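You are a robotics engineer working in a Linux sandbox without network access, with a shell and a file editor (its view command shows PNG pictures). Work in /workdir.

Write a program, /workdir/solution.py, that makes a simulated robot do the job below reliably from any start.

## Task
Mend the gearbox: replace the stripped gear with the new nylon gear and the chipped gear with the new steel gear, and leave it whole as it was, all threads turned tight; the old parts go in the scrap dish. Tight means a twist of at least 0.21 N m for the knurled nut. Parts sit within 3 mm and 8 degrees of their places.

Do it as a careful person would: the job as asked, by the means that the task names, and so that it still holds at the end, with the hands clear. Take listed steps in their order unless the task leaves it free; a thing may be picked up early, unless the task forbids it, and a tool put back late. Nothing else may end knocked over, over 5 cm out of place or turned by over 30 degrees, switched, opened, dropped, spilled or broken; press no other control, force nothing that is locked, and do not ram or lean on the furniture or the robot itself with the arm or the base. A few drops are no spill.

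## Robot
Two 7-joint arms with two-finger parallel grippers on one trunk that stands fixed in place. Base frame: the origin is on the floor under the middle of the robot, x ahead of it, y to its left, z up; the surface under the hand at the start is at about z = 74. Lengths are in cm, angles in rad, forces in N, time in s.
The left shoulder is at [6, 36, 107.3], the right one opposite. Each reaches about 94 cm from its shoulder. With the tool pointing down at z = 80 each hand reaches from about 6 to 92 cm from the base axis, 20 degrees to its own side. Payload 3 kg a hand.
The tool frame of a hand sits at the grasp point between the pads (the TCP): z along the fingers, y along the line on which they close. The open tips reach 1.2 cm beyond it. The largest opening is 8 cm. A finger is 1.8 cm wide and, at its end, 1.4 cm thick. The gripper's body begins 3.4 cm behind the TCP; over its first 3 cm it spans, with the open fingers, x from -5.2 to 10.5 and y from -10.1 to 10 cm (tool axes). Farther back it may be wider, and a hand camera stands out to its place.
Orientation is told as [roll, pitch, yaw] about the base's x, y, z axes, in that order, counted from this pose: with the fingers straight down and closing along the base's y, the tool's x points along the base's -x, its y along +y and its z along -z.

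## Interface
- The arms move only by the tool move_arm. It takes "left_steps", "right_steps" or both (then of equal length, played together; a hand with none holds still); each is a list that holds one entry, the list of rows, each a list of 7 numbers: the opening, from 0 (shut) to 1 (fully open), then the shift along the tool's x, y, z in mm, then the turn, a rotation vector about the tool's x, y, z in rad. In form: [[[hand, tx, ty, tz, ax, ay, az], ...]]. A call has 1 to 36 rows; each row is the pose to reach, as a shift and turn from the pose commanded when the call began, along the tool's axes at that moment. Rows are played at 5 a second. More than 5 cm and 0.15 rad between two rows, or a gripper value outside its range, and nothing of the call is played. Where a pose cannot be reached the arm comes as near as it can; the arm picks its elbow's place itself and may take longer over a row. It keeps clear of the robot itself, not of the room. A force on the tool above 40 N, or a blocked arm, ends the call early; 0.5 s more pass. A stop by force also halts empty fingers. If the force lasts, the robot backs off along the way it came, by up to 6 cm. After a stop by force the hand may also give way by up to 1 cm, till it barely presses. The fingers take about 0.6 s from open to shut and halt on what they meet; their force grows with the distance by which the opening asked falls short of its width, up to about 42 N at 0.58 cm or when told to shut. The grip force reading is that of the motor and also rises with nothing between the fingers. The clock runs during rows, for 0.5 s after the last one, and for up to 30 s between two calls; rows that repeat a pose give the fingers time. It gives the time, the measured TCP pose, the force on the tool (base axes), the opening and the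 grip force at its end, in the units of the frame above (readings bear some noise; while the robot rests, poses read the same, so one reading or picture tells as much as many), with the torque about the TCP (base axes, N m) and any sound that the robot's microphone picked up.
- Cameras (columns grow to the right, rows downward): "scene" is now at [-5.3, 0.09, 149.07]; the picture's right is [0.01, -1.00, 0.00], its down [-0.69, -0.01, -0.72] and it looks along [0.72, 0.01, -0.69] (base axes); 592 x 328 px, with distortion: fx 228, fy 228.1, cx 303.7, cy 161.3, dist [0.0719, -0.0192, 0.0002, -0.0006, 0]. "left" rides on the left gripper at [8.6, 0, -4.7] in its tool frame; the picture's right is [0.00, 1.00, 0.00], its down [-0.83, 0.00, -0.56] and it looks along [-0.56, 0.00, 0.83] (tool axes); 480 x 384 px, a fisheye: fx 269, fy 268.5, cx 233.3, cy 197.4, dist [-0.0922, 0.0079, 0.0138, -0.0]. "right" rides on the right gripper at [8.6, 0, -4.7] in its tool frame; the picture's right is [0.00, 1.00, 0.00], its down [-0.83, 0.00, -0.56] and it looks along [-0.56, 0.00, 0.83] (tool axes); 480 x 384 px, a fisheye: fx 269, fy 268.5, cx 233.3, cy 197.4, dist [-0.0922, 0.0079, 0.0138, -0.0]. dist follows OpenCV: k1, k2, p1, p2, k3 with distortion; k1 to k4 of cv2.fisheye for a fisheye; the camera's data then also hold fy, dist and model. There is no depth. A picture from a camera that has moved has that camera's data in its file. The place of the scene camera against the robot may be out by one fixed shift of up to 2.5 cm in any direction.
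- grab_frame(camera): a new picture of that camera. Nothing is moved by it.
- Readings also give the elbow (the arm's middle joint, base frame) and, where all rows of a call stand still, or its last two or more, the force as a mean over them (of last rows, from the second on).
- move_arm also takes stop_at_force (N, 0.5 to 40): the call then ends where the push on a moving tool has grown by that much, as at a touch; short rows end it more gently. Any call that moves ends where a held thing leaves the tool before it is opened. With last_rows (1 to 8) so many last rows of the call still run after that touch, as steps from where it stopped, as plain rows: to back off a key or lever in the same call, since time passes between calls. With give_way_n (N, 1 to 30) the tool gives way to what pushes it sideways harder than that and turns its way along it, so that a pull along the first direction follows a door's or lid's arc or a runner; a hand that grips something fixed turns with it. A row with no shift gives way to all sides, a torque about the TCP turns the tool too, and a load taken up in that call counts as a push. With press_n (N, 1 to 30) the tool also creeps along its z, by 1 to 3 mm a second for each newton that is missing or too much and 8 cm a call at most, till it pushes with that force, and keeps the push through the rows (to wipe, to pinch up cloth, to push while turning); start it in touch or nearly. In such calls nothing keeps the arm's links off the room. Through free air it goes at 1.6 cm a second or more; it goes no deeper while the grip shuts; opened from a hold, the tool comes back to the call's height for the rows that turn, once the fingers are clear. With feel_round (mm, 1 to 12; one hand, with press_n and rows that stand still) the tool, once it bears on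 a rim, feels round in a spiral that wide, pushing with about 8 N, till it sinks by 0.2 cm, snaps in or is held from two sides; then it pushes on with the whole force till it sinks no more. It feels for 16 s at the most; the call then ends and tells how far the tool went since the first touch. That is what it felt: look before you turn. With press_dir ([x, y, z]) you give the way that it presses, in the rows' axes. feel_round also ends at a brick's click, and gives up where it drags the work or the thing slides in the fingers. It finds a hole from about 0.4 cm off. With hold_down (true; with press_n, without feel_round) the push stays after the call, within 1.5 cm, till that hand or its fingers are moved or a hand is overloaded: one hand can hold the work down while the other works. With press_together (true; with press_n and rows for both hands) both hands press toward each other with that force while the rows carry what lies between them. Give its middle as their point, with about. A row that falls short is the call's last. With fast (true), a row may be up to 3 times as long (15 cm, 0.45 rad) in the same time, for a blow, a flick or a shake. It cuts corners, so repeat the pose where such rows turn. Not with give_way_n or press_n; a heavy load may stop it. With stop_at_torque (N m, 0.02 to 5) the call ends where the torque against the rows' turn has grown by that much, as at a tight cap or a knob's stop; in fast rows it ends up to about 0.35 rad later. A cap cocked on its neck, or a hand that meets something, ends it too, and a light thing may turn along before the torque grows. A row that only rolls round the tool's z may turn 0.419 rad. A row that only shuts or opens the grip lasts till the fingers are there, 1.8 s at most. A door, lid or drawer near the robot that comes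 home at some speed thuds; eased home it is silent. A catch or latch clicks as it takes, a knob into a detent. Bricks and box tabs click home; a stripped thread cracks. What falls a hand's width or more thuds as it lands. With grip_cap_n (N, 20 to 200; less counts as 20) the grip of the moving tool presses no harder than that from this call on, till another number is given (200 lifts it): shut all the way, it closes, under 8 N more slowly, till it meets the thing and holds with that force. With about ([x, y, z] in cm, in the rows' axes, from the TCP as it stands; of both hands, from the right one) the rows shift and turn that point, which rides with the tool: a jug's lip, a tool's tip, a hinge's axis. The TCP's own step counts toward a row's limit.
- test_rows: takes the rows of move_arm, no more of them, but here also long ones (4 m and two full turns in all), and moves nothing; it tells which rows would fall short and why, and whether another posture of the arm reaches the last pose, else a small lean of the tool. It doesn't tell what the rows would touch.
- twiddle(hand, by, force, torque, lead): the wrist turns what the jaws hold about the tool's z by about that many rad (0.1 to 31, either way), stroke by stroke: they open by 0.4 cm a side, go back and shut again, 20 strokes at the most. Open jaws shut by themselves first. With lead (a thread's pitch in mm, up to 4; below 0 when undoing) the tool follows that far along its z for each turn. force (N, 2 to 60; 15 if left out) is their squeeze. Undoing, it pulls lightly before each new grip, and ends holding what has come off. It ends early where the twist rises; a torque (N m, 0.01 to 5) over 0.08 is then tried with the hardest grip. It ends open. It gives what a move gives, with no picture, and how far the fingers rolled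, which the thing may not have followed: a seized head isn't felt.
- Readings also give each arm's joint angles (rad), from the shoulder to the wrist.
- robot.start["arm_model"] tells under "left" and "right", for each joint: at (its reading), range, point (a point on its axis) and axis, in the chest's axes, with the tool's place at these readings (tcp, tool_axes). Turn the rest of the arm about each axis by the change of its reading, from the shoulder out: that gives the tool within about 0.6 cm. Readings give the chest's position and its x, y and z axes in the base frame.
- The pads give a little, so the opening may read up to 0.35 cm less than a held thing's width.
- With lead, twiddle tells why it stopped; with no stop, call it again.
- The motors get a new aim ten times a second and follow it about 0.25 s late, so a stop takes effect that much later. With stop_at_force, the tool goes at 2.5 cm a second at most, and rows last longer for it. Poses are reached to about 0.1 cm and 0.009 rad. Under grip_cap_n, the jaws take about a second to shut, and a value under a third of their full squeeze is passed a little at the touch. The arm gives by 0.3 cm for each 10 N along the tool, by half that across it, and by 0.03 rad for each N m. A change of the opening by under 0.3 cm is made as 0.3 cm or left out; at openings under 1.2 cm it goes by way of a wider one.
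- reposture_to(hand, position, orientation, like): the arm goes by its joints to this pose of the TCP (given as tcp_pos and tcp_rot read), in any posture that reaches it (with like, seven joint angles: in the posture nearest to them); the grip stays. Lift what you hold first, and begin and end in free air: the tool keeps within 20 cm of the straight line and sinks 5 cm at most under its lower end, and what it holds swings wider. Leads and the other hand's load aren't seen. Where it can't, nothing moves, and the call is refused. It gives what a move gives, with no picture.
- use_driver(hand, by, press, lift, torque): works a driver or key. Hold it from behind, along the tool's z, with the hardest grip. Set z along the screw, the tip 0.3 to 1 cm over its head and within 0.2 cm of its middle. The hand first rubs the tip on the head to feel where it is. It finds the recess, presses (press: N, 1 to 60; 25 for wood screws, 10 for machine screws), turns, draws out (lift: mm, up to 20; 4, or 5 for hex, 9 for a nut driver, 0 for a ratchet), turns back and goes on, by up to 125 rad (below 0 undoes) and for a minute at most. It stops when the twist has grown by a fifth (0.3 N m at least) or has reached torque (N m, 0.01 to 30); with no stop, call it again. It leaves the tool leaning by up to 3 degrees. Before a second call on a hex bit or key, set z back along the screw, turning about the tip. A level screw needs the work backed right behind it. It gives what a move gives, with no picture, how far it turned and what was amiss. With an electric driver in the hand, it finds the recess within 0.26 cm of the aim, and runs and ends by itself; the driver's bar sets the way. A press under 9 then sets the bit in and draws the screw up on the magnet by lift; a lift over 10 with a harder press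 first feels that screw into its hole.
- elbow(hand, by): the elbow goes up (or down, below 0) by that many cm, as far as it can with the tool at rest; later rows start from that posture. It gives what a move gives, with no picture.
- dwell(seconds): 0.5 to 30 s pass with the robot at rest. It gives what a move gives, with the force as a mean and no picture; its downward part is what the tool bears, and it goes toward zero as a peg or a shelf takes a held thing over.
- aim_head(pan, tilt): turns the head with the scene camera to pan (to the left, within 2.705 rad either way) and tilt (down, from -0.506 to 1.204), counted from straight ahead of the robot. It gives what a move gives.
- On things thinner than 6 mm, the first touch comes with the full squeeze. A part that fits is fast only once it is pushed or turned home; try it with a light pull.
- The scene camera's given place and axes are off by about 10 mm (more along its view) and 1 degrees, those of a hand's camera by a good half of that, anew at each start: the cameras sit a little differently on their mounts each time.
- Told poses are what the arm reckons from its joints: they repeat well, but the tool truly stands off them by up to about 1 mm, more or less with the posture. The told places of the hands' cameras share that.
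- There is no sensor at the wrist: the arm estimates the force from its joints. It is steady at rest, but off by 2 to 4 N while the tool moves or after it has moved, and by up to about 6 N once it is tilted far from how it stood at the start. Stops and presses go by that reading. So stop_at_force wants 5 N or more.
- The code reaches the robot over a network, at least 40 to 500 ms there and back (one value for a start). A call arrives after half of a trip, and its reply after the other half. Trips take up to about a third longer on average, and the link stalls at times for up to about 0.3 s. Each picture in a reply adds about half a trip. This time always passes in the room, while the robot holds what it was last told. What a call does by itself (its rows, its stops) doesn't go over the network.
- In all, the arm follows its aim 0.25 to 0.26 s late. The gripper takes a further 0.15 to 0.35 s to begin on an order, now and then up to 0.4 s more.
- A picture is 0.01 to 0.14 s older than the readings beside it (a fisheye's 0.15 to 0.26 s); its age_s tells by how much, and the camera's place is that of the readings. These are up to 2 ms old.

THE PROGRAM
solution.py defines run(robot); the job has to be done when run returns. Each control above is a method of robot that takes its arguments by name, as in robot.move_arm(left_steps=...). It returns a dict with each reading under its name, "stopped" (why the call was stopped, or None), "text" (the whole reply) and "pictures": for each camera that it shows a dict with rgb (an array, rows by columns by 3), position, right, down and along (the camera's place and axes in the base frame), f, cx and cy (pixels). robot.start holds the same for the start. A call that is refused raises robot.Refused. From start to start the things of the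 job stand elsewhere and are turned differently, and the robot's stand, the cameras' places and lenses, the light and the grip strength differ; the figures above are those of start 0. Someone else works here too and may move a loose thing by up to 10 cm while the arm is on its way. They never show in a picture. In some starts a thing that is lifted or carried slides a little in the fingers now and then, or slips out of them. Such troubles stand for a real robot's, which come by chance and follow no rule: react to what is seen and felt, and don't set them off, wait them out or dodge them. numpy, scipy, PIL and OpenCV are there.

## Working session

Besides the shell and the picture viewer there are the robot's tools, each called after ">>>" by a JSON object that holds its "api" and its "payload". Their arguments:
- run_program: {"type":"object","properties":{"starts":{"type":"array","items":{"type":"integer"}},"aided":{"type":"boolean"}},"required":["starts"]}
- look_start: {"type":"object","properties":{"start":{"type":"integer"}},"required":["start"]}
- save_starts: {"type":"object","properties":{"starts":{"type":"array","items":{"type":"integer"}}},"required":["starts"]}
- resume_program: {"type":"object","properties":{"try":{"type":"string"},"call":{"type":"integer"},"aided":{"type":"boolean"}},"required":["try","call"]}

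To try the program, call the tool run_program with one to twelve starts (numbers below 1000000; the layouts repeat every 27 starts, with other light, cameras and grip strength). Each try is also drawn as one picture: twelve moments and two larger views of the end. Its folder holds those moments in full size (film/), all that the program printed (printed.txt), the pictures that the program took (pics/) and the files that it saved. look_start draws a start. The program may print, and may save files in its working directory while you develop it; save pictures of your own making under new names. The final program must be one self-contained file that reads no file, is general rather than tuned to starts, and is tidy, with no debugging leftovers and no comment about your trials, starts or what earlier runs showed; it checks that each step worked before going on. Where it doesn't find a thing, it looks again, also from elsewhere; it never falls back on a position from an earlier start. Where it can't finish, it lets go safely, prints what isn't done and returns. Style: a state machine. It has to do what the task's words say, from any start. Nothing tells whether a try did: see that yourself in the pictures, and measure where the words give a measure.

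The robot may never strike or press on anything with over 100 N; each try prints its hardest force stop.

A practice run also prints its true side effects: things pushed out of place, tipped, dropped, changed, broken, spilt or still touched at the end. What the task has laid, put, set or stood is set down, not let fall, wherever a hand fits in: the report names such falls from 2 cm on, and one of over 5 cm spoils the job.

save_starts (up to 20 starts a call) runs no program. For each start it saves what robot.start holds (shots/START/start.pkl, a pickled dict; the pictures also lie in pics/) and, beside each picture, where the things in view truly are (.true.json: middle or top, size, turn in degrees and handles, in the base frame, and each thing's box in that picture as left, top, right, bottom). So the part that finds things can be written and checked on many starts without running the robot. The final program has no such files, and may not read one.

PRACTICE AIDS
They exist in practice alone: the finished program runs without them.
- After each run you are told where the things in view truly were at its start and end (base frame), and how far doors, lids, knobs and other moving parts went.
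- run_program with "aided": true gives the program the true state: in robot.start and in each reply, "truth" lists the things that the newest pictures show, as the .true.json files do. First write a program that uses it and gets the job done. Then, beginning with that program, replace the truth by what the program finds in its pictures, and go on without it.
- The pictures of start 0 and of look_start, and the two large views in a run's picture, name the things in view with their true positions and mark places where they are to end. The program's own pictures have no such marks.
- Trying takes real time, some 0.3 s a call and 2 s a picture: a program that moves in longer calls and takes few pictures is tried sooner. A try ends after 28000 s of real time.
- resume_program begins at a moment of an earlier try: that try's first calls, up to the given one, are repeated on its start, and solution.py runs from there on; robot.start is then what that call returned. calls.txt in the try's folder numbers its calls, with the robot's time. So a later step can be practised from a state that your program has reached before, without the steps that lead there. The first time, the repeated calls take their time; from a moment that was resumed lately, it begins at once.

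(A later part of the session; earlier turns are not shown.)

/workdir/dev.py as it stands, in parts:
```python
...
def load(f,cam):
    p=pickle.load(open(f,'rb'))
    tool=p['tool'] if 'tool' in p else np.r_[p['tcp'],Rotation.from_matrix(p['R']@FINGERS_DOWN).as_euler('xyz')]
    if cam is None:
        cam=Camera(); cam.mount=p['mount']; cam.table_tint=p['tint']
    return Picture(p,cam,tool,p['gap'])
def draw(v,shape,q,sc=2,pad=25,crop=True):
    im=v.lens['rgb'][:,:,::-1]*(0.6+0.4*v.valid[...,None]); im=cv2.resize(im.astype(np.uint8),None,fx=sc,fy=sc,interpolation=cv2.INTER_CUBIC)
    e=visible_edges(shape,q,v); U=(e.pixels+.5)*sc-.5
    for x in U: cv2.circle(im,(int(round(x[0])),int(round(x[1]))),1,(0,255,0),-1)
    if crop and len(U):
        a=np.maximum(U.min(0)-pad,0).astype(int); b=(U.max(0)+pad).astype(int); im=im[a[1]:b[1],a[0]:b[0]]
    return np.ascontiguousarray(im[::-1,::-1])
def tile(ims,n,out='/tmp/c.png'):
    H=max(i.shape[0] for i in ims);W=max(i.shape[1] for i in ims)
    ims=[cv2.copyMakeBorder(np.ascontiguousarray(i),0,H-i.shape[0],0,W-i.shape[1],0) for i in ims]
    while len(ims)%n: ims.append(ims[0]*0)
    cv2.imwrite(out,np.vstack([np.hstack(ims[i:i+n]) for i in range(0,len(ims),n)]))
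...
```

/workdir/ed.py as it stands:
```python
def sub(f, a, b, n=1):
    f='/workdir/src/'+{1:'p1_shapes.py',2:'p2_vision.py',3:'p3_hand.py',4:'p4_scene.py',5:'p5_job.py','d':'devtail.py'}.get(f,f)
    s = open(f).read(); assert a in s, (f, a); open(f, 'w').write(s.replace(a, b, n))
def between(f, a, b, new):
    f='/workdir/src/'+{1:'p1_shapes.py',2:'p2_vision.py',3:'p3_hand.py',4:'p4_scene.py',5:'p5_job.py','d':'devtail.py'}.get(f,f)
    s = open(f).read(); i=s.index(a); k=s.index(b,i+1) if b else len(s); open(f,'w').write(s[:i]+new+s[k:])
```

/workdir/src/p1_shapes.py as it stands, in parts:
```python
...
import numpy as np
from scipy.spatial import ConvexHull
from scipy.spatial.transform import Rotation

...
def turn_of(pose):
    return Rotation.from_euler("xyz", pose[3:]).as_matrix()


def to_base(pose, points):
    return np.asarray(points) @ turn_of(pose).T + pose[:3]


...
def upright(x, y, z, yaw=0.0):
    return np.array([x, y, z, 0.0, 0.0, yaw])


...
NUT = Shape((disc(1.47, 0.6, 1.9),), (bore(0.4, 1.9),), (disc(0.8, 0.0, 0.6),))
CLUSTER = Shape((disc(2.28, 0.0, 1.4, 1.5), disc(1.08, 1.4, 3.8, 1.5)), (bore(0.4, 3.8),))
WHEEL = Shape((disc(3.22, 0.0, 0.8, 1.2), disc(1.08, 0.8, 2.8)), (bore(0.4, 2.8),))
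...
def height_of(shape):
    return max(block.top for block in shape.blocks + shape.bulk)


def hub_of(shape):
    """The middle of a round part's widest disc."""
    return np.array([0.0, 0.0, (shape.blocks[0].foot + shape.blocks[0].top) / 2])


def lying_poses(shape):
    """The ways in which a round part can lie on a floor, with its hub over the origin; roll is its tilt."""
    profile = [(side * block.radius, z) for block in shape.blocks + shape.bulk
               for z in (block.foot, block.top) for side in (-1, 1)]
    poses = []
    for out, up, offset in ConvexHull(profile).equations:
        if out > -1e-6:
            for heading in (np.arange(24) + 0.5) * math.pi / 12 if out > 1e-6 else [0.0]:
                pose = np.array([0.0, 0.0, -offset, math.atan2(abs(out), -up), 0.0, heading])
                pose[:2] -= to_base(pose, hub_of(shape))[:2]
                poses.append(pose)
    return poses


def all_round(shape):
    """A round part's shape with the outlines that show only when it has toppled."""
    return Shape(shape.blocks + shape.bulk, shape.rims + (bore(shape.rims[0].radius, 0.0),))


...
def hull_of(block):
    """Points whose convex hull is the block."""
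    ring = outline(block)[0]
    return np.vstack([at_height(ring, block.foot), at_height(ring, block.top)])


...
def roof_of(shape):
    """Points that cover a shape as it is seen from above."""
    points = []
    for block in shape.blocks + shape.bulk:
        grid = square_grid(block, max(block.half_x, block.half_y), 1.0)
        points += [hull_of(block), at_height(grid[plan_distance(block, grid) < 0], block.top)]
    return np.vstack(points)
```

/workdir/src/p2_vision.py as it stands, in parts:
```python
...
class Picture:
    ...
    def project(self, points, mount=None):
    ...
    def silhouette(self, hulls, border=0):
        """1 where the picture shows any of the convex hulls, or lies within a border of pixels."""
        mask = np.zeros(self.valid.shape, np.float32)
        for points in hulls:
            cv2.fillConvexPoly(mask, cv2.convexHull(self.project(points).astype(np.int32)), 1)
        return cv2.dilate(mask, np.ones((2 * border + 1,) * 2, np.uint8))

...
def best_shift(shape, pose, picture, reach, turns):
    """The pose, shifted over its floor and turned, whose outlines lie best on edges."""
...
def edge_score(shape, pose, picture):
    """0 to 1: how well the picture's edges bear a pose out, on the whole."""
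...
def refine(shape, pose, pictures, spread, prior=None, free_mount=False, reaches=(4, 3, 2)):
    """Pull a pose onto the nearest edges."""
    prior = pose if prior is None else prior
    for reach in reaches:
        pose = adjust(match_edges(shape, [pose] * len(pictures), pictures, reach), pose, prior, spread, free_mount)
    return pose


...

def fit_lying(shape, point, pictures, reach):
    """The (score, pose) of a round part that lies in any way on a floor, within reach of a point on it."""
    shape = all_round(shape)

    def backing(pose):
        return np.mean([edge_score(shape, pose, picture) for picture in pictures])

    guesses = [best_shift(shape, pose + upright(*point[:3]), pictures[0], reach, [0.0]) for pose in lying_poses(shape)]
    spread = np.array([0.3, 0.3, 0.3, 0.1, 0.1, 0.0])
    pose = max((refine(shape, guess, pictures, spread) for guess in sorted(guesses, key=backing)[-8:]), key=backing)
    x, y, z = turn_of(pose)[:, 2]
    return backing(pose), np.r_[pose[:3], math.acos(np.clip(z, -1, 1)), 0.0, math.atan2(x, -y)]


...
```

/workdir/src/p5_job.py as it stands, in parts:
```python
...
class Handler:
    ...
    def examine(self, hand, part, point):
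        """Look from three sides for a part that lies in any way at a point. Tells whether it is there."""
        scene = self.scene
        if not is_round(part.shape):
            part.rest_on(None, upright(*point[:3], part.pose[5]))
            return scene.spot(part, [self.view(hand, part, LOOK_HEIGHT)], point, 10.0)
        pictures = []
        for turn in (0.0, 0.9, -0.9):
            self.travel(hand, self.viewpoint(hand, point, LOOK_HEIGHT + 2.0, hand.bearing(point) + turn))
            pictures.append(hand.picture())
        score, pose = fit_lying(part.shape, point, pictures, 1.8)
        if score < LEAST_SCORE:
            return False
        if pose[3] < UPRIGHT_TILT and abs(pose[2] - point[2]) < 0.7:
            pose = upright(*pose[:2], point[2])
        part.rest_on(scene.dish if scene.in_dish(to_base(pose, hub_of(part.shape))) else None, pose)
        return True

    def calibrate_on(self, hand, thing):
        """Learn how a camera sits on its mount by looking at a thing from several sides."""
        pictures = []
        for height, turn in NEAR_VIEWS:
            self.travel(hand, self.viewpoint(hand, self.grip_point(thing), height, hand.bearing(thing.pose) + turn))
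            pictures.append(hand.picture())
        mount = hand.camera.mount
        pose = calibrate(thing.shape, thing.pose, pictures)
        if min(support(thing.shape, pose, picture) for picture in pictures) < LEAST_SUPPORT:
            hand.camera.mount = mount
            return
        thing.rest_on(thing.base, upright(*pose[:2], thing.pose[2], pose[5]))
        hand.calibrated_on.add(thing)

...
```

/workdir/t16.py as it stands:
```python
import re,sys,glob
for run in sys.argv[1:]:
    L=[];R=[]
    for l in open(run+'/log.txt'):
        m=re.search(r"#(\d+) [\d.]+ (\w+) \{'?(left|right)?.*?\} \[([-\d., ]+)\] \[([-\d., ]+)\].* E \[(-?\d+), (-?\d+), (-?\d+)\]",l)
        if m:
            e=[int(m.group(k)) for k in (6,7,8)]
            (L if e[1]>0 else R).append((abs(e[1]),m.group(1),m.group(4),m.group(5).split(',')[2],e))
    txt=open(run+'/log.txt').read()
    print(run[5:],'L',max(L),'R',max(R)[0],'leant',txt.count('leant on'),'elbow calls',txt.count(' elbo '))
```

```bash
cd /workdir; cat > t17.py <<'E'
"""collect examine triples with truth"""
import re,sys,glob,pickle
def triples(run):
    out=[];L=open(run+'/log.txt').read().split('\n')
    for i,l in enumerate(L):
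        m=re.search(r'> examine (\w+) (\w+ \w+) \[(.*)\]',l)
        if not m: continue
        ks=[]
        for q in L[i+1:i+14]:
            k=re.search(r'picture v(\d+)',q)
            if k: ks.append(int(k.group(1)))
            if 'fit_lying' in q and len(ks)==3:
                d=pickle.load(open(f'{run}/v{ks[-1]:03d}.pkl','rb'))
                T={t['name']:t for t in d['truth'] or []}.get(m.group(2),{})
                out.append((run,m.group(2),[float(x) for x in m.group(3).split()],ks,q.split('fit_lying')[1],T.get('centre'),T.get('tilt'),bool(d['mount'].any())));break
            if '> ' in q: break
    return out
if __name__=='__main__':
    for r in sys.argv[1:]:
        for t in triples(r): print(t[0][5:],t[1],t[2][:2],t[3][0],re.sub(' +',' ',t[4]),*t[5:])
E
python3 t17.py runs/032*; python3 t16.py runs/032*; grep -h -B3 SETBACK runs/032*/log.txt | sed 's/ \+/ /g' | cut -c1-260
```

```text
032_start18 nylon gear [44.79, -19.02] 15  0.66 [ 44.71 -20.47 76.75 2.07 0. -2.74] [44.1, -18.9, 75.9] 118 True
032_start18 nylon gear [44.88, -21.08] 19  0.75 [ 44.92 -21.04 74.01 0.03 0. 1.63] [45.1, -21.1, 75.9] 0 True
032_start18 steel gear [45.21, 33.64] 29  0.7 [44.39 34.16 76.92 2.41 0. 0.06] [44.5, 33.2, 75.8] 138 True
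032_start18 steel gear [45.54, 33.18] 33  0.65 [45.44 33.27 74.12 0.01 0. -2.37] [45.4, 33.3, 75.4] 0 True
032_start18 knurled nut [49.09, -5.35] 38  0.84 [49.66 -5.81 74.43 0.74 0. -2.11] [49.1, -5.5, 75.2] 42 True
032_start18 knurled nut [48.93, -3.19] 42  0.86 [49.05 -3.06 73.96 0.01 0. -1.75] [49.1, -3.1, 74.9] 0 True
032_start18 nylon gear [45.01, -21.0] 47  0.75 [ 44.93 -20.99 73.98 0.03 0. 1.14] [45.1, -21.1, 75.9] 0 True
032_start18 steel gear [45.47, 33.24] 52  0.64 [45.45 33.28 74.08 0.01 0. -1.9 ] [45.4, 33.3, 75.4] 0 True
032_start9 steel gear [46.5, 33.14] 16  0.65 [45.85 33.79 76.76 2.43 0. -0.59] [45.3, 33.0, 75.8] 138 True
032_start9 steel gear [44.49, 32.65] 20  0.71 [44.58 32.62 73.93 0.03 0. -1.76] [44.5, 32.7, 75.4] 0 True
032_start9 knurled nut [63.73, 2.1] 25  0.9 [63.93 1.91 73.91 0.02 0. -1.58] [63.9, 1.9, 74.9] 0 True
032_start9 nylon gear [44.14, -1.76] 49  0.64 [45.08 -0.37 76.32 1.57 0. -0.83] [43.6, -1.6, 76.4] 90 True
032_start9 nylon gear [45.15, -0.11] 53  0.72 [45.09 -0.14 77.76 3.13 0. 1.22] [45.1, -0.1, 75.9] 0 True
032_start9 nylon gear [45.09, -0.14] 57  0.72 [45.07 -0.17 73.94 0.01 0. -0.86] [45.0, -0.2, 75.9] 0 True
032_start9 steel gear [44.48, 32.67] 62  0.71 [44.58 32.64 73.94 0.03 0. -1.6 ] [44.5, 32.7, 75.4] 0 True
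032_start18 L (46, '200', '44.95, 33.95, 81.02', ' -1.648', [19, 46, 136]) R 43 leant 0 elbow calls 5
032_start9 L (48, '157', '45.01, 34.02, 81.0', ' -1.644', [19, 48, 135]) R 41 leant 0 elbow calls 8
 #256 539.0 move {'right_steps': 8} [44.95, -21.04, 81.7] [-0.002, -0.002, 0.37] F [1.1, -1.3, 0.5] Tz 0.07 g 6.2 0.1 E [19, -30, 137] 
 #257 540.5 move {'right_steps': 5} [45.08, -20.95, 80.7] [0.0, -0.426, 0.361] F [1.3, 0.4, 0.7] Tz 0.0 g 6.2 0.0 E [23, -30, 135] 
 #258 544.4 move {'right_steps': 17, 'stop_at_force': 8} [45.11, -20.92, 76.28] [-0.001, -0.429, 0.368] F [3.3, -0.9, 1.5] Tz 0.19 g 6.2 0.0 E [27, -28, 131] right hand out of reach, approached as far as the arm can: row 16 (row 16: joint 6 at its end (1 is at
 SETBACK something is in the way at the nylon gear
--
 #270 566.0 move {'left_steps': 8} [45.51, 33.23, 81.71] [0.0, 0.0, -0.077] F [0.1, -1.3, -0.7] Tz -0.04 g 7.9 0.0 E [19, 36, 137] 
 #271 567.6 move {'left_steps': 5} [45.45, 33.31, 80.67] [-0.002, -0.433, -0.061] F [-0.2, -0.3, 1.3] Tz -0.07 g 7.9 0.0 E [24, 34, 135] 
 #272 570.1 move {'left_steps': 17, 'stop_at_force': 8} [45.58, 33.25, 78.1] [-0.002, -0.422, -0.068] F [-1.4, 0.0, 1.6] Tz -0.11 g 7.9 0.2 E [27, 35, 133] left hand out of reach, approached as far as the arm can: row 10 (row 10: joint 6 at its end (1 is at th
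 SETBACK something is in the way at the steel gear
--
 #129 305.3 move {'left_steps': 3} [44.94, -2.99, 81.25] [-0.005, 1.203, -2.396] F [-0.4, -2.1, 1.3] Tz -0.06 g 5.92 0.2 E [19, 12, 126] 
 > find_astray nylon gear
 #130 307.5 move {'left_steps': 21} [45.03, -2.95, 88.5] [-0.01, 0.988, -2.11] F [-1.9, -1.7, 1.6] Tz -0.01 g 8.0 0.1 E [19, 16, 129] left hand out of reach, approached as far as the arm can: row 7 (row 7: the arm would meet the other arm; short by 0.0 cm and 
 SETBACK the left hand didn't get to its aim: out of reach
 > find_astray nylon gear
 #131 308.6 move {'left_steps': 15} [45.03, -2.96, 88.49] [-0.011, 0.99, -2.112] F [-1.9, -1.7, 1.6] Tz 0.0 g 8.0 0.0 E [19, 16, 129] left hand out of reach, approached as far as the arm can: row 1 (row 1: the arm would meet the other arm; short by 0.0 cm and 
 SETBACK the left hand didn't get to its aim: out of reach
--
 #234 540.0 move {'right_steps': 14} [35.04, -31.05, 103.85] [-0.002, -0.007, 0.0] F [-0.9, -1.0, -0.3] Tz -0.29 g 8.0 0.1 E [-11, -41, 135] 
 #235 picture v047 right
 = spot False nylon gear on None [45.14 -2.76 74. 0. 0. -0.59] ERR [ 1.54 -1.16 0.2 ] tilt 1.57 sup [0.13, 0.17, 0.0, 0.08] 
 SETBACK can't find the nylon gear
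--
 #266 615.6 move {'left_steps': 5} [45.14, -0.11, 82.06] [0.0, -0.435, -0.751] F [-2.4, 0.3, -0.4] Tz 0.18 g 6.19 0.0 E [21, 22, 133] 
 #267 619.8 move {'left_steps': 17, 'stop_at_force': 8} [45.03, -0.2, 77.13] [0.0, -0.431, -0.742] F [-1.4, -0.4, 2.5] Tz 0.13 g 6.19 0.1 E [23, 20, 129] 
 #268 622.0 move {'left_steps': 3} [45.06, -0.2, 77.1] [-0.003, -0.427, -0.742] F [-1.6, -0.7, 2.1] Tz 0.04 g 2.1 37.7 E [24, 20, 129] 
 SETBACK the fingers missed the nylon gear
--
 #281 647.2 move {'left_steps': 8} [44.49, 32.66, 81.69] [0.002, 0.0, -0.086] F [-3.4, 0.2, 0.1] Tz 0.14 g 7.96 0.0 E [18, 34, 138] 
 #282 649.0 move {'left_steps': 5} [44.45, 32.64, 80.71] [-0.003, -0.429, -0.089] F [-3.0, -0.5, 1.5] Tz 0.08 g 7.96 0.1 E [24, 37, 135] 
 #283 651.5 move {'left_steps': 17, 'stop_at_force': 8} [44.63, 32.7, 78.73] [-0.005, -0.419, -0.089] F [-3.1, -2.1, 0.7] Tz 0.21 g 7.96 0.0 E [26, 35, 133] left hand out of reach, approached as far as the arm can: row 8 (row 8: joint 6 at its end (1 is at the
 SETBACK something is in the way at the steel gear
```

```bash
cd /workdir && grep -l test_rows *.py; grep -h "test_rows" runs/*/log.txt | cut -c1-420 | sort | uniq -c | sort -rn | sed -n '1,4p;30,32p'; grep -h -i "test" runs/02[7-9]*/printed.txt | head -5 | cut -c1-400
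```

```text
e5.py
```

```bash
cd /workdir && cat > t18.py <<'E'
from dev import *
from t17 import triples
import sys
SH={'knurled nut':(NUT,'gold'),'nylon gear':(CLUSTER,'grey'),'stripped gear':(CLUSTER,'gold'),'steel gear':(WHEEL,'grey'),'chipped gear':(WHEEL,'grey')}
ims=[]
for run,k in (('032_start9',53),('032_start18',15),('032_start9',16),('032_start9',49)):
    t=[t for t in triples('runs/'+run) if t[3][0]==k][0]
    vs=[load(f'{t[0]}/v{k:03d}.pkl',None) for k in t[3]]
    shape,col=SH[t[1]]
    q=np.array([float(x) for x in t[4].split('[')[1].strip(' ]').split()])
    for v in vs: ims.append(draw(v,all_round(shape),q,sc=2,pad=35))
    v=vs[0]; px=v.project(np.array(t[5])).astype(int)
    ims.append(cv2.resize(cv2.cvtColor((v.colours[col][px[1]-70:px[1]+70,px[0]-70:px[0]+70]*255).astype(np.uint8),cv2.COLOR_GRAY2BGR),None,fx=2,fy=2)[::-1,::-1])
tile(ims,4)
E
python3 t18.py
```

```text
(no output)
```

View /tmp/c.png

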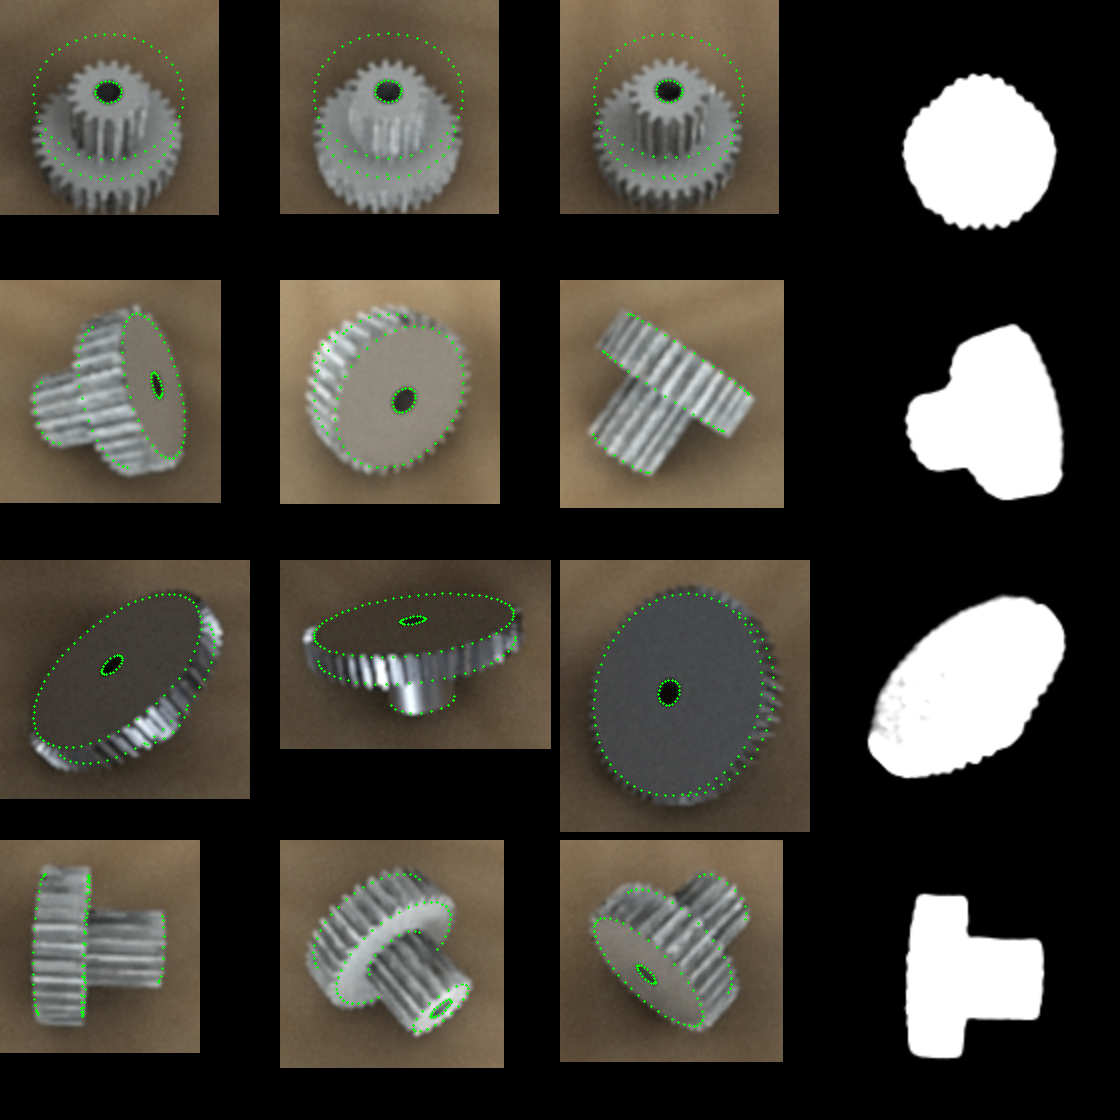

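```bash
cd /workdir && grep -n -A3 test_rows e5.py | cut -c1-220; python3 - <<'E'
from ed import *
between(1, "def lying_poses", "def all_round", '''def lying_poses(shape):
    """Poses in which a round part touches a floor, with its hub over the origin; roll is its tilt."""
    poses = []
    for step, tilt in enumerate(np.linspace(0.0, math.pi, 13)):
        for heading in (np.arange(20) + 0.5) * math.pi / 10 if step % 12 else [0.0]:
            pose = np.array([0.0, 0.0, 0.0, tilt, 0.0, heading])
            pose[:3] -= [*to_base(pose, hub_of(shape))[:2], to_base(pose, roof_of(shape))[:, 2].min()]
            poses.append(pose)
    return poses


''')
sub(1, "from scipy.spatial import ConvexHull\n", "")
between(2, "def fit_lying", "def calibrate", '''def overlap(shape, colour, pose, picture):
    """0 to 1: how well a shape's silhouette agrees with a patch of a colour."""
    hulls = [to_base(pose, hull_of(block)) for block in shape.blocks]
    inside, near = (picture.silhouette(hulls, border) * picture.valid for border in (0, 10))
    patch = picture.colours[colour] * near
    return float((inside * patch).sum() / (np.maximum(inside, patch).sum() + 1.0))


def fit_lying(shape, colour, point, pictures, reach):
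    """The (score, pose) of a round part that lies in any way on a floor, within reach of a point on it."""
    shape = all_round(shape)

    def backing(pose):
        return np.mean([edge_score(shape, pose, picture) * overlap(shape, colour, pose, picture) ** 2
                        for picture in pictures])

    guesses = [best_shift(shape, pose + upright(*point[:3]), pictures[0], reach, [0.0]) for pose in lying_poses(shape)]
    spread = np.array([0.3, 0.3, 0.3, 0.15, 0.15, 0.0])
    pose = max((refine(shape, guess, pictures, spread) for guess in sorted(guesses, key=backing)[-8:]), key=backing)
    x, y, z = turn_of(pose)[:, 2]
    return backing(pose), np.r_[pose[:3], math.acos(np.clip(z, -1, 1)), 0.0, math.atan2(x, -y)]


''')
sub(5, "fit_lying(part.shape, point,", "fit_lying(part.shape, part.colour, point,")
E
cat > t19.py <<'E'
from dev import *
from t17 import triples
import sys
from multiprocessing import Pool
SH={'knurled nut':(NUT,'gold'),'nylon gear':(CLUSTER,'grey'),'stripped gear':(CLUSTER,'gold'),'steel gear':(WHEEL,'grey'),'chipped gear':(WHEEL,'grey')}
def one(t):
    vs=[load(f'{t[0]}/v{k:03d}.pkl',None) for k in t[3]]
    shape,col=SH[t[1]]; t0=time.process_time()
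    s,q=fit_lying(shape,col,np.array(t[2]),vs,1.8)
    c=to_base(q,[0,0,height_of(shape)/2])
    return f"{t[0][5:]} {t[1][:5]} v{t[3][0]} cal {t[7]} s {s:.2f} ov {np.mean([overlap(all_round(shape),col,q,v) for v in vs]):.2f} tilt {np.degrees(q[3]):.0f} true {t[6]} err {(c-t[5]).round(1) if t[5] else None} {time.process_time()-t0:.0f}s"
if __name__=='__main__':
    cv2.setNumThreads(1)
    with Pool(os.cpu_count()) as p:
        for l in p.imap(one,[t for r in sys.argv[1:] for t in triples(r)]): print(l)
E
nproc; OMP_NUM_THREADS=1 python3 t19.py runs/03[012]*
```

```text
16:                    r = robot.test_rows(**{hand.side + '_steps': [rows(hand, ways)]})
17-                    t = r['text']
18-                    if stretch == 40 and off == 0: print(t[:300])
19-                    ok += '.' if 'short' in t.lower() and 'no row' not in t.lower() else 'Y'
2
030_start1 knurl v16 cal True s 0.70 ov 0.95 tilt 178 true 180 err [ 0.1 -0.1 -0. ] 2s
030_start1 knurl v20 cal False s 0.27 ov 0.79 tilt 163 true 90 err [-0.4 -0.1 -0.3] 2s
030_start1 knurl v24 cal True s 0.59 ov 0.92 tilt 90 true 90 err [ 0.1 -0.1  0. ] 2s
030_start1 knurl v28 cal False s 0.33 ov 0.79 tilt 4 true 0 err [-0.3  0.3 -0. ] 2s
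030_start1 knurl v32 cal True s 0.68 ov 0.94 tilt 43 true 43 err [ 0.1 -0.  -0.1] 2s
030_start1 knurl v36 cal True s 0.82 ov 0.96 tilt 1 true 0 err [ 0.1 -0.   0. ] 2s
030_start1 knurl v42 cal True s 0.68 ov 0.93 tilt 179 true None err None 2s
030_start1 knurl v46 cal False s 0.29 ov 0.77 tilt 90 true 90 err [-0.4  0.3 -0.2] 2s
030_start1 knurl v50 cal False s 0.24 ov 0.78 tilt 167 true 90 err [-0.5  0.  -0.3] 2s
030_start1 knurl v54 cal False s 0.38 ov 0.75 tilt 54 true 42 err [-0.2  0.3 -0.3] 2s
030_start1 knurl v58 cal False s 0.29 ov 0.70 tilt 42 true 47 err [-0.5 -0.1 -0.2] 2s
030_start1 knurl v62 cal False s 0.26 ov 0.75 tilt 146 true 42 err [-0.6  0.3  0.1] 2s
030_start1 knurl v66 cal False s 0.35 ov 0.78 tilt 36 true 42 err [-0.3  0.4 -0.1] 2s
030_start1 knurl v70 cal False s 0.32 ov 0.75 tilt 3 true 0 err [-0.4  0.5  0.1] 2s
030_start1 knurl v74 cal False s 0.32 ov 0.78 tilt 5 true 0 err [-0.3  0.4 -0. ] 2s
030_start1 knurl v78 cal False s 0.25 ov 0.71 tilt 42 true 42 err [-0.5  0.5  0.2] 2s
030_start1 knurl v82 cal False s 0.22 ov 0.73 tilt 89 true 90 err [-0.4  0.4 -0. ] 2s
030_start37 knurl v67 cal True s 0.68 ov 0.93 tilt 178 true 180 err [0.  0.1 0. ] 2s
030_start37 knurl v71 cal True s 0.68 ov 0.93 tilt 178 true 180 err [0.  0.1 0. ] 2s
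030_start37 knurl v75 cal True s 0.67 ov 0.92 tilt 178 true 180 err [0.  0.1 0. ] 2s
031_start1 knurl v16 cal True s 0.50 ov 0.91 tilt 87 true 90 err [-0. -0.  0.] 2s
031_start1 knurl v20 cal True s 0.81 ov 0.95 tilt 1 true 0 err [ 0.1 -0.1 -0.1] 2s
031_start1 knurl v26 cal True s 0.46 ov 0.91 tilt 91 true 90 err [ 0.  -0.1  0. ] 2s
031_start1 knurl v30 cal True s 0.82 ov 0.95 tilt 1 true 0 err [ 0.  -0.1 -0. ] 2s
031_start1 knurl v36 cal True s 0.53 ov 0.92 tilt 73 true 72 err [ 0.  -0.1 -0. ] 2s
031_start1 knurl v41 cal True s 0.51 ov 0.91 tilt 72 true 72 err [-0.  -0.1  0.1] 2s
031_start1 knurl v46 cal True s 0.53 ov 0.91 tilt 73 true 72 err [-0.  -0.   0.1] 2s
031_start9 knurl v16 cal True s 0.66 ov 0.92 tilt 178 true None err None 2s
031_start9 knurl v20 cal True s 0.48 ov 0.89 tilt 90 true 90 err [0.  0.1 0. ] 2s
031_start9 knurl v24 cal True s 0.79 ov 0.94 tilt 2 true 0 err [ 0. -0. -0.] 2s
031_start9 knurl v30 cal True s 0.49 ov 0.88 tilt 93 true 90 err [ 0.1  0.  -0. ] 2s
031_start9 knurl v34 cal True s 0.77 ov 0.94 tilt 2 true 0 err [ 0.1 -0.  -0.1] 2s
031_start9 nylon v41 cal True s 0.50 ov 0.85 tilt 1 true 0 err [-0.  -0.1 -0. ] 3s
031_start9 nylon v45 cal True s 0.51 ov 0.86 tilt 0 true 0 err [-0.  -0.1 -0. ] 3s
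031_start9 nylon v51 cal True s 0.51 ov 0.85 tilt 0 true 0 err [-0.   0.  -0.1] 3s
032_start18 nylon v15 cal True s 0.47 ov 0.83 tilt 121 true 118 err [ 0.  -0.1  0. ] 3s
032_start18 nylon v19 cal True s 0.54 ov 0.85 tilt 2 true 0 err [-0.1  0.1  0. ] 3s
032_start18 steel v29 cal True s 0.58 ov 0.91 tilt 140 true 138 err [-0.   0.1  0. ] 3s
032_start18 steel v33 cal True s 0.55 ov 0.92 tilt 1 true 0 err [ 0.  -0.   0.1] 3s
032_start18 knurl v38 cal True s 0.69 ov 0.91 tilt 42 true 42 err [-0. -0. -0.] 2s
032_start18 knurl v42 cal True s 0.78 ov 0.95 tilt 2 true 0 err [-0.  0.  0.] 2s
032_start18 nylon v47 cal True s 0.54 ov 0.85 tilt 2 true 0 err [-0.1  0.1 -0. ] 3s
032_start18 steel v52 cal True s 0.55 ov 0.92 tilt 1 true 0 err [ 0.  -0.   0.1] 3s
032_start9 steel v16 cal True s 0.41 ov 0.75 tilt 140 true 138 err [ 0.1  0.  -0.1] 3s
032_start9 steel v20 cal True s 0.55 ov 0.89 tilt 1 true 0 err [ 0.  -0.1 -0.1] 3s
032_start9 knurl v25 cal True s 0.81 ov 0.95 tilt 2 true 0 err [ 0.  0. -0.] 2s
032_start9 nylon v49 cal True s 0.46 ov 0.84 tilt 90 true 90 err [ 0.1 -0.1 -0.1] 3s
032_start9 nylon v53 cal True s 0.51 ov 0.84 tilt 0 true 0 err [-0.  -0.1 -0. ] 3s
032_start9 nylon v57 cal True s 0.52 ov 0.84 tilt 0 true 0 err [ 0.  -0.  -0.1] 3s
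032_start9 steel v62 cal True s 0.55 ov 0.89 tilt 2 true 0 err [ 0.  -0.1 -0.1] 3s
```

```bash
cd /workdir && grep -l -i "row" runs/02[4-9]*/printed.txt; head -c 900 runs/027_start1/printed.txt; sed -n 1,30p e5.py | cut -c1-200
```

```text
runs/027_start1/printed.txt
runs/028_start1/printed.txt
every row is in reach
every row is in reach
every row is in reach
every row is in reach
left 40: -2.2:YYYY -1.57:YYYY -0.8:YYYY 0:YYYY 0.8:YYYY 1.57:YYYY 2.2:YYYY
left 50: -2.2:YYYY -1.57:YYYY -0.8:YYYY 0:YYYY 0.8:YYYY 1.57:YYYY 2.2:YYYY
left 60: -2.2:YYYY -1.57:YYYY -0.8:YYYY 0:YY.. 0.8:YYYY 1.57:YYYY 2.2:YYYY
left 68: -2.2:YYYY -1.57:YYYY -0.8:YY.. 0:Y... 0.8:YY.. 1.57:YYYY 2.2:YYYY
every row is in reach
every row is in reach
every row is in reach
every row is in reach
right 40: -2.2:YYYY -1.57:YYYY -0.8:YYYY 0:YYYY 0.8:YYYY 1.57:YYYY 2.2:YYYY
right 50: -2.2:YYYY -1.57:YYYY -0.8:YYYY 0:YYYY 0.8:YYYY 1.57:YYYY 2.2:YYYY
right 60: -2.2:YYYY -1.57:YYYY -0.8:YYYY 0:YY.. 0.8:YYYY 1.57:YYYY 2.2:YYYY
right 68: -2.2:YYYY -1.57:YYYY -0.8:YY.. 0:Y... 0.8:YY.. 1.57:YYYY 2.2:YYYY
0 [ 4.801e+01 -1.504e+01  7.525e+01  1.000e-02  0.000e+00  2.020e+00] [ 25.4  -26.18 131.62]
-0.3 [ 48.   -15.05  75.45 
def run(robot):
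    job = Job(robot); H = job.handler
    L, R = H.hands
    L.follow([L.home]); R.follow([R.home])
    for hand in H.hands:
        for stretch in (40, 50, 60, 68):
            b = -0.5 * hand.sign
            p = upright(hand.shoulder[0] + stretch * math.cos(b), hand.shoulder[1] + stretch * math.sin(b), 77, b)
            line = f'{hand.side} {stretch}:'
            for off in (-2.2, -1.57, -0.8, 0, 0.8, 1.57, 2.2):
                ok = ''
                for pitch in (-0.45, 0.8, 1.0, 1.2):
                    q = p + [0, 0, 0, 0, 0, off]
                    ways = [hand.pose + (q - hand.pose) * k / 6 for k in range(1, 7)] + [q + [0, 0, 0, 0, pitch * k / 4, 0] for k in range(1, 5)]
                    r = robot.test_rows(**{hand.side + '_steps': [rows(hand, ways)]})
                    t = r['text']
                    if stretch == 40 and off == 0: print(t[:300])
                    ok += '.' if 'short' in t.lower() and 'no row' not in t.lower() else 'Y'
                line += f' {off}:{ok}'
            print(line)
    hand = R
    p = upright(48, -15, 90, 0.46 + 1.57)
    hand.opening = 2.9
    hand.follow([p])
    for pitch in (0, -0.3, -0.45, -0.6, -0.75, 0.6, 0.8, 0.95, 1.1, 1.25, 1.4):
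        try:
            hand.follow([p + [0, 0, -5, 0, pitch, 0]])
            if pitch in (0, 1.1): 
                L.follow([np.array([45, 12, 88, -1.0, 0, 0])]) if False else None
```

```bash
cd /workdir && for f in $(grep -l "slipped out" runs/*/log.txt); do echo == $f; grep -B9 -A1 "slipped out" $f | sed 's/ \+/ /g' | cut -c1-330 | head -14; done; grep -h measure_grip runs/02[56]*/log.txt | awk '{print $(NF-3)}' | sort | uniq -c | sort -rn | head -0; ls runs | cut -d_ -f1 | uniq -c | tr '\n' ' '
```

```text
== runs/019_start0/log.txt
 #158 772.4 move {'right_steps': 2} [45.08, -1.98, 79.8] [0.002, 0.003, 0.714] F [-1.6, 1.9, 2.3] Tz 0.08 g 3.43 0.0 E [23, -25, 133] 
 #159 775.1 move {'right_steps': 10, 'stop_at_force': 8} [45.03, -2.04, 77.07] [0.002, 0.003, 0.714] F [-0.3, 0.6, 2.7] Tz 0.05 g 3.43 0.2 E [25, -24, 131] 
 #160 777.0 move {'right_steps': 4} [45.01, -2.04, 77.08] [-0.003, -0.003, 0.714] F [-0.4, 0.5, 3.6] Tz 0.02 g 2.12 42.1 E [25, -23, 131] 
 > lift right stripped gear [45.05 -2.01 74. 0. 0. -1.71]
 #161 picture v033 right
 = measure_grip None stripped gear on right [45.06 -2.01 74. -0. 0. -1.71] ERR [ 0.06 -0.01 0. ] tilt 0.00 sup [0.14] [ 0.04 0. -3.08 -0. -0. -2.43]
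 #162 779.0 move {'right_steps': 5, 'stop_at_force': 25} [45.03, -2.01, 78.59] [-0.003, -0.003, 0.714] F [-1.3, 0.9, 0.3] Tz -0.02 g 2.12 42.3 E [24, -24, 132] 
 > look_at right scrap dish
 #163 780.4 move {'right_steps': 16} [50.16, -6.62, 80.12] [0.005, 0.003, 0.604] F [-1.7, 2.3, 1.4] Tz -0.08 g 0.0 30.6 E [25, -26, 132] stopped in row 5 (right hand): the held thing left the tool; the commanded pose is now the measured one
 SETBACK the stripped gear slipped out of the fingers
 > scrap_stripped_gear
== runs/026_start19/log.txt
 #275 579.9 move {'right_steps': 8, 'stop_at_force': 8} [62.95, -17.03, 75.5] [-0.005, 0.004, 0.323] F [-0.6, 1.1, -1.0] Tz -0.02 g 4.17 0.1 E [32, -29, 127] 
 #276 581.7 move {'right_steps': 3} [62.96, -17.02, 75.52] [-0.005, 0.002, 0.323] F [-0.9, 0.9, -1.3] Tz -0.03 g 2.94 37.1 E [32, -29, 126] 
 > lift right knurled nut [ 62.97 -17.02 74. 0. 0. -2.78]
 #277 picture v058 right
 #278 584.0 move {'right_steps': 5, 'stop_at_force': 25} [62.95, -17.02, 77.01] [-0.005, 0.002, 0.323] F [-0.6, 1.3, -0.8] Tz -0.02 g 2.94 37.0 E [31, -30, 127] 
 > thread_on right
 = choose_yaw 0.34023028653944065
 > look_at right gear case 0.34023028653944065
 #279 585.6 move {'right_steps': 11} [66.0, -15.65, 83.39] [-0.005, 0.005, 0.323] F [1.2, 1.2, -1.7] Tz -0.11 g 0.0 29.2 E [30, -30, 129] stopped in row 4 (right hand): the held thing left the tool; the commanded pose is now the measured one
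 SETBACK the knurled nut slipped out of the fingers
 #280 587.4 move {'right_steps': 3} [66.03, -15.6, 83.37] [-0.005, 0.004, 0.323] F [-0.7, 0.7, -0.6] Tz -0.1 g 1.29 0.0 E [30, -30, 129] 
== runs/030_start37/log.txt
 #238 532.1 move {'left_steps': 15} [63.09, 20.47, 87.21] [-0.002, -0.005, -0.267] F [0.1, -0.4, 0.0] Tz -0.13 g 7.98 0.0 E [26, 32, 133] 
 #239 picture v065 left
 = measure_grip None knurled nut on None [42.5 17.24 74. 0. 0. 0. ] ERR [-0.2 -0.06 0. ] tilt 3.14 sup [0.0] [42.5 17.24 74. 0. 0. 0. ]
 = track True nylon gear on None [63.67 20.78 74. 0. 0. 0. ] ERR [-0.03 0.18 0. ] tilt 0.00 sup [0.72] 
 = choose_yaw -0.2579742015821513
 #240 534.9 move {'left_steps': 5} [63.66, 20.72, 81.05] [0.005, 0.003, -0.257] F [0.5, -0.2, 1.9] Tz -0.04 g 3.4 0.0 E [29, 32, 130] 
 #241 536.1 move {'left_steps': 2} [63.68, 20.84, 79.84] [0.004, 0.003, -0.257] F [0.2, -0.7, 1.8] Tz 0.12 g 3.4 0.1 E [30, 32, 129] 
 #242 539.0 move {'left_steps': 10, 'stop_at_force': 8} [63.65, 20.78, 77.1] [-0.003, 0.002, -0.257] F [0.5, 1.0, 0.8] Tz -0.04 g 3.4 0.0 E [31, 32, 128] 
 #243 540.9 move {'left_steps': 3} [63.64, 20.78, 77.1] [-0.003, 0.002, -0.257] F [0.6, 0.9, 1.1] Tz -0.05 g 2.1 42.9 E [31, 32, 128] 
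 SETBACK the knurled nut slipped out of the fingers
 #244 542.7 move {'left_steps': 3} [63.64, 20.78, 77.1] [-0.003, 0.002, -0.257] F [0.6, 1.1, 1.0] Tz -0.04 g 3.4 0.1 E [31, 32, 128] 
      1 002       1 004       1 005       1 006       1 007       1 008       1 009       1 010       1 011       1 012       1 013       1 014      10 015       1 016       4 017       1 018       4 019       1 020       1 021       1 022       4 023       1 024       4 025       8 026       1 027       2 028       2 029       2 030       3 031       2 032 
```

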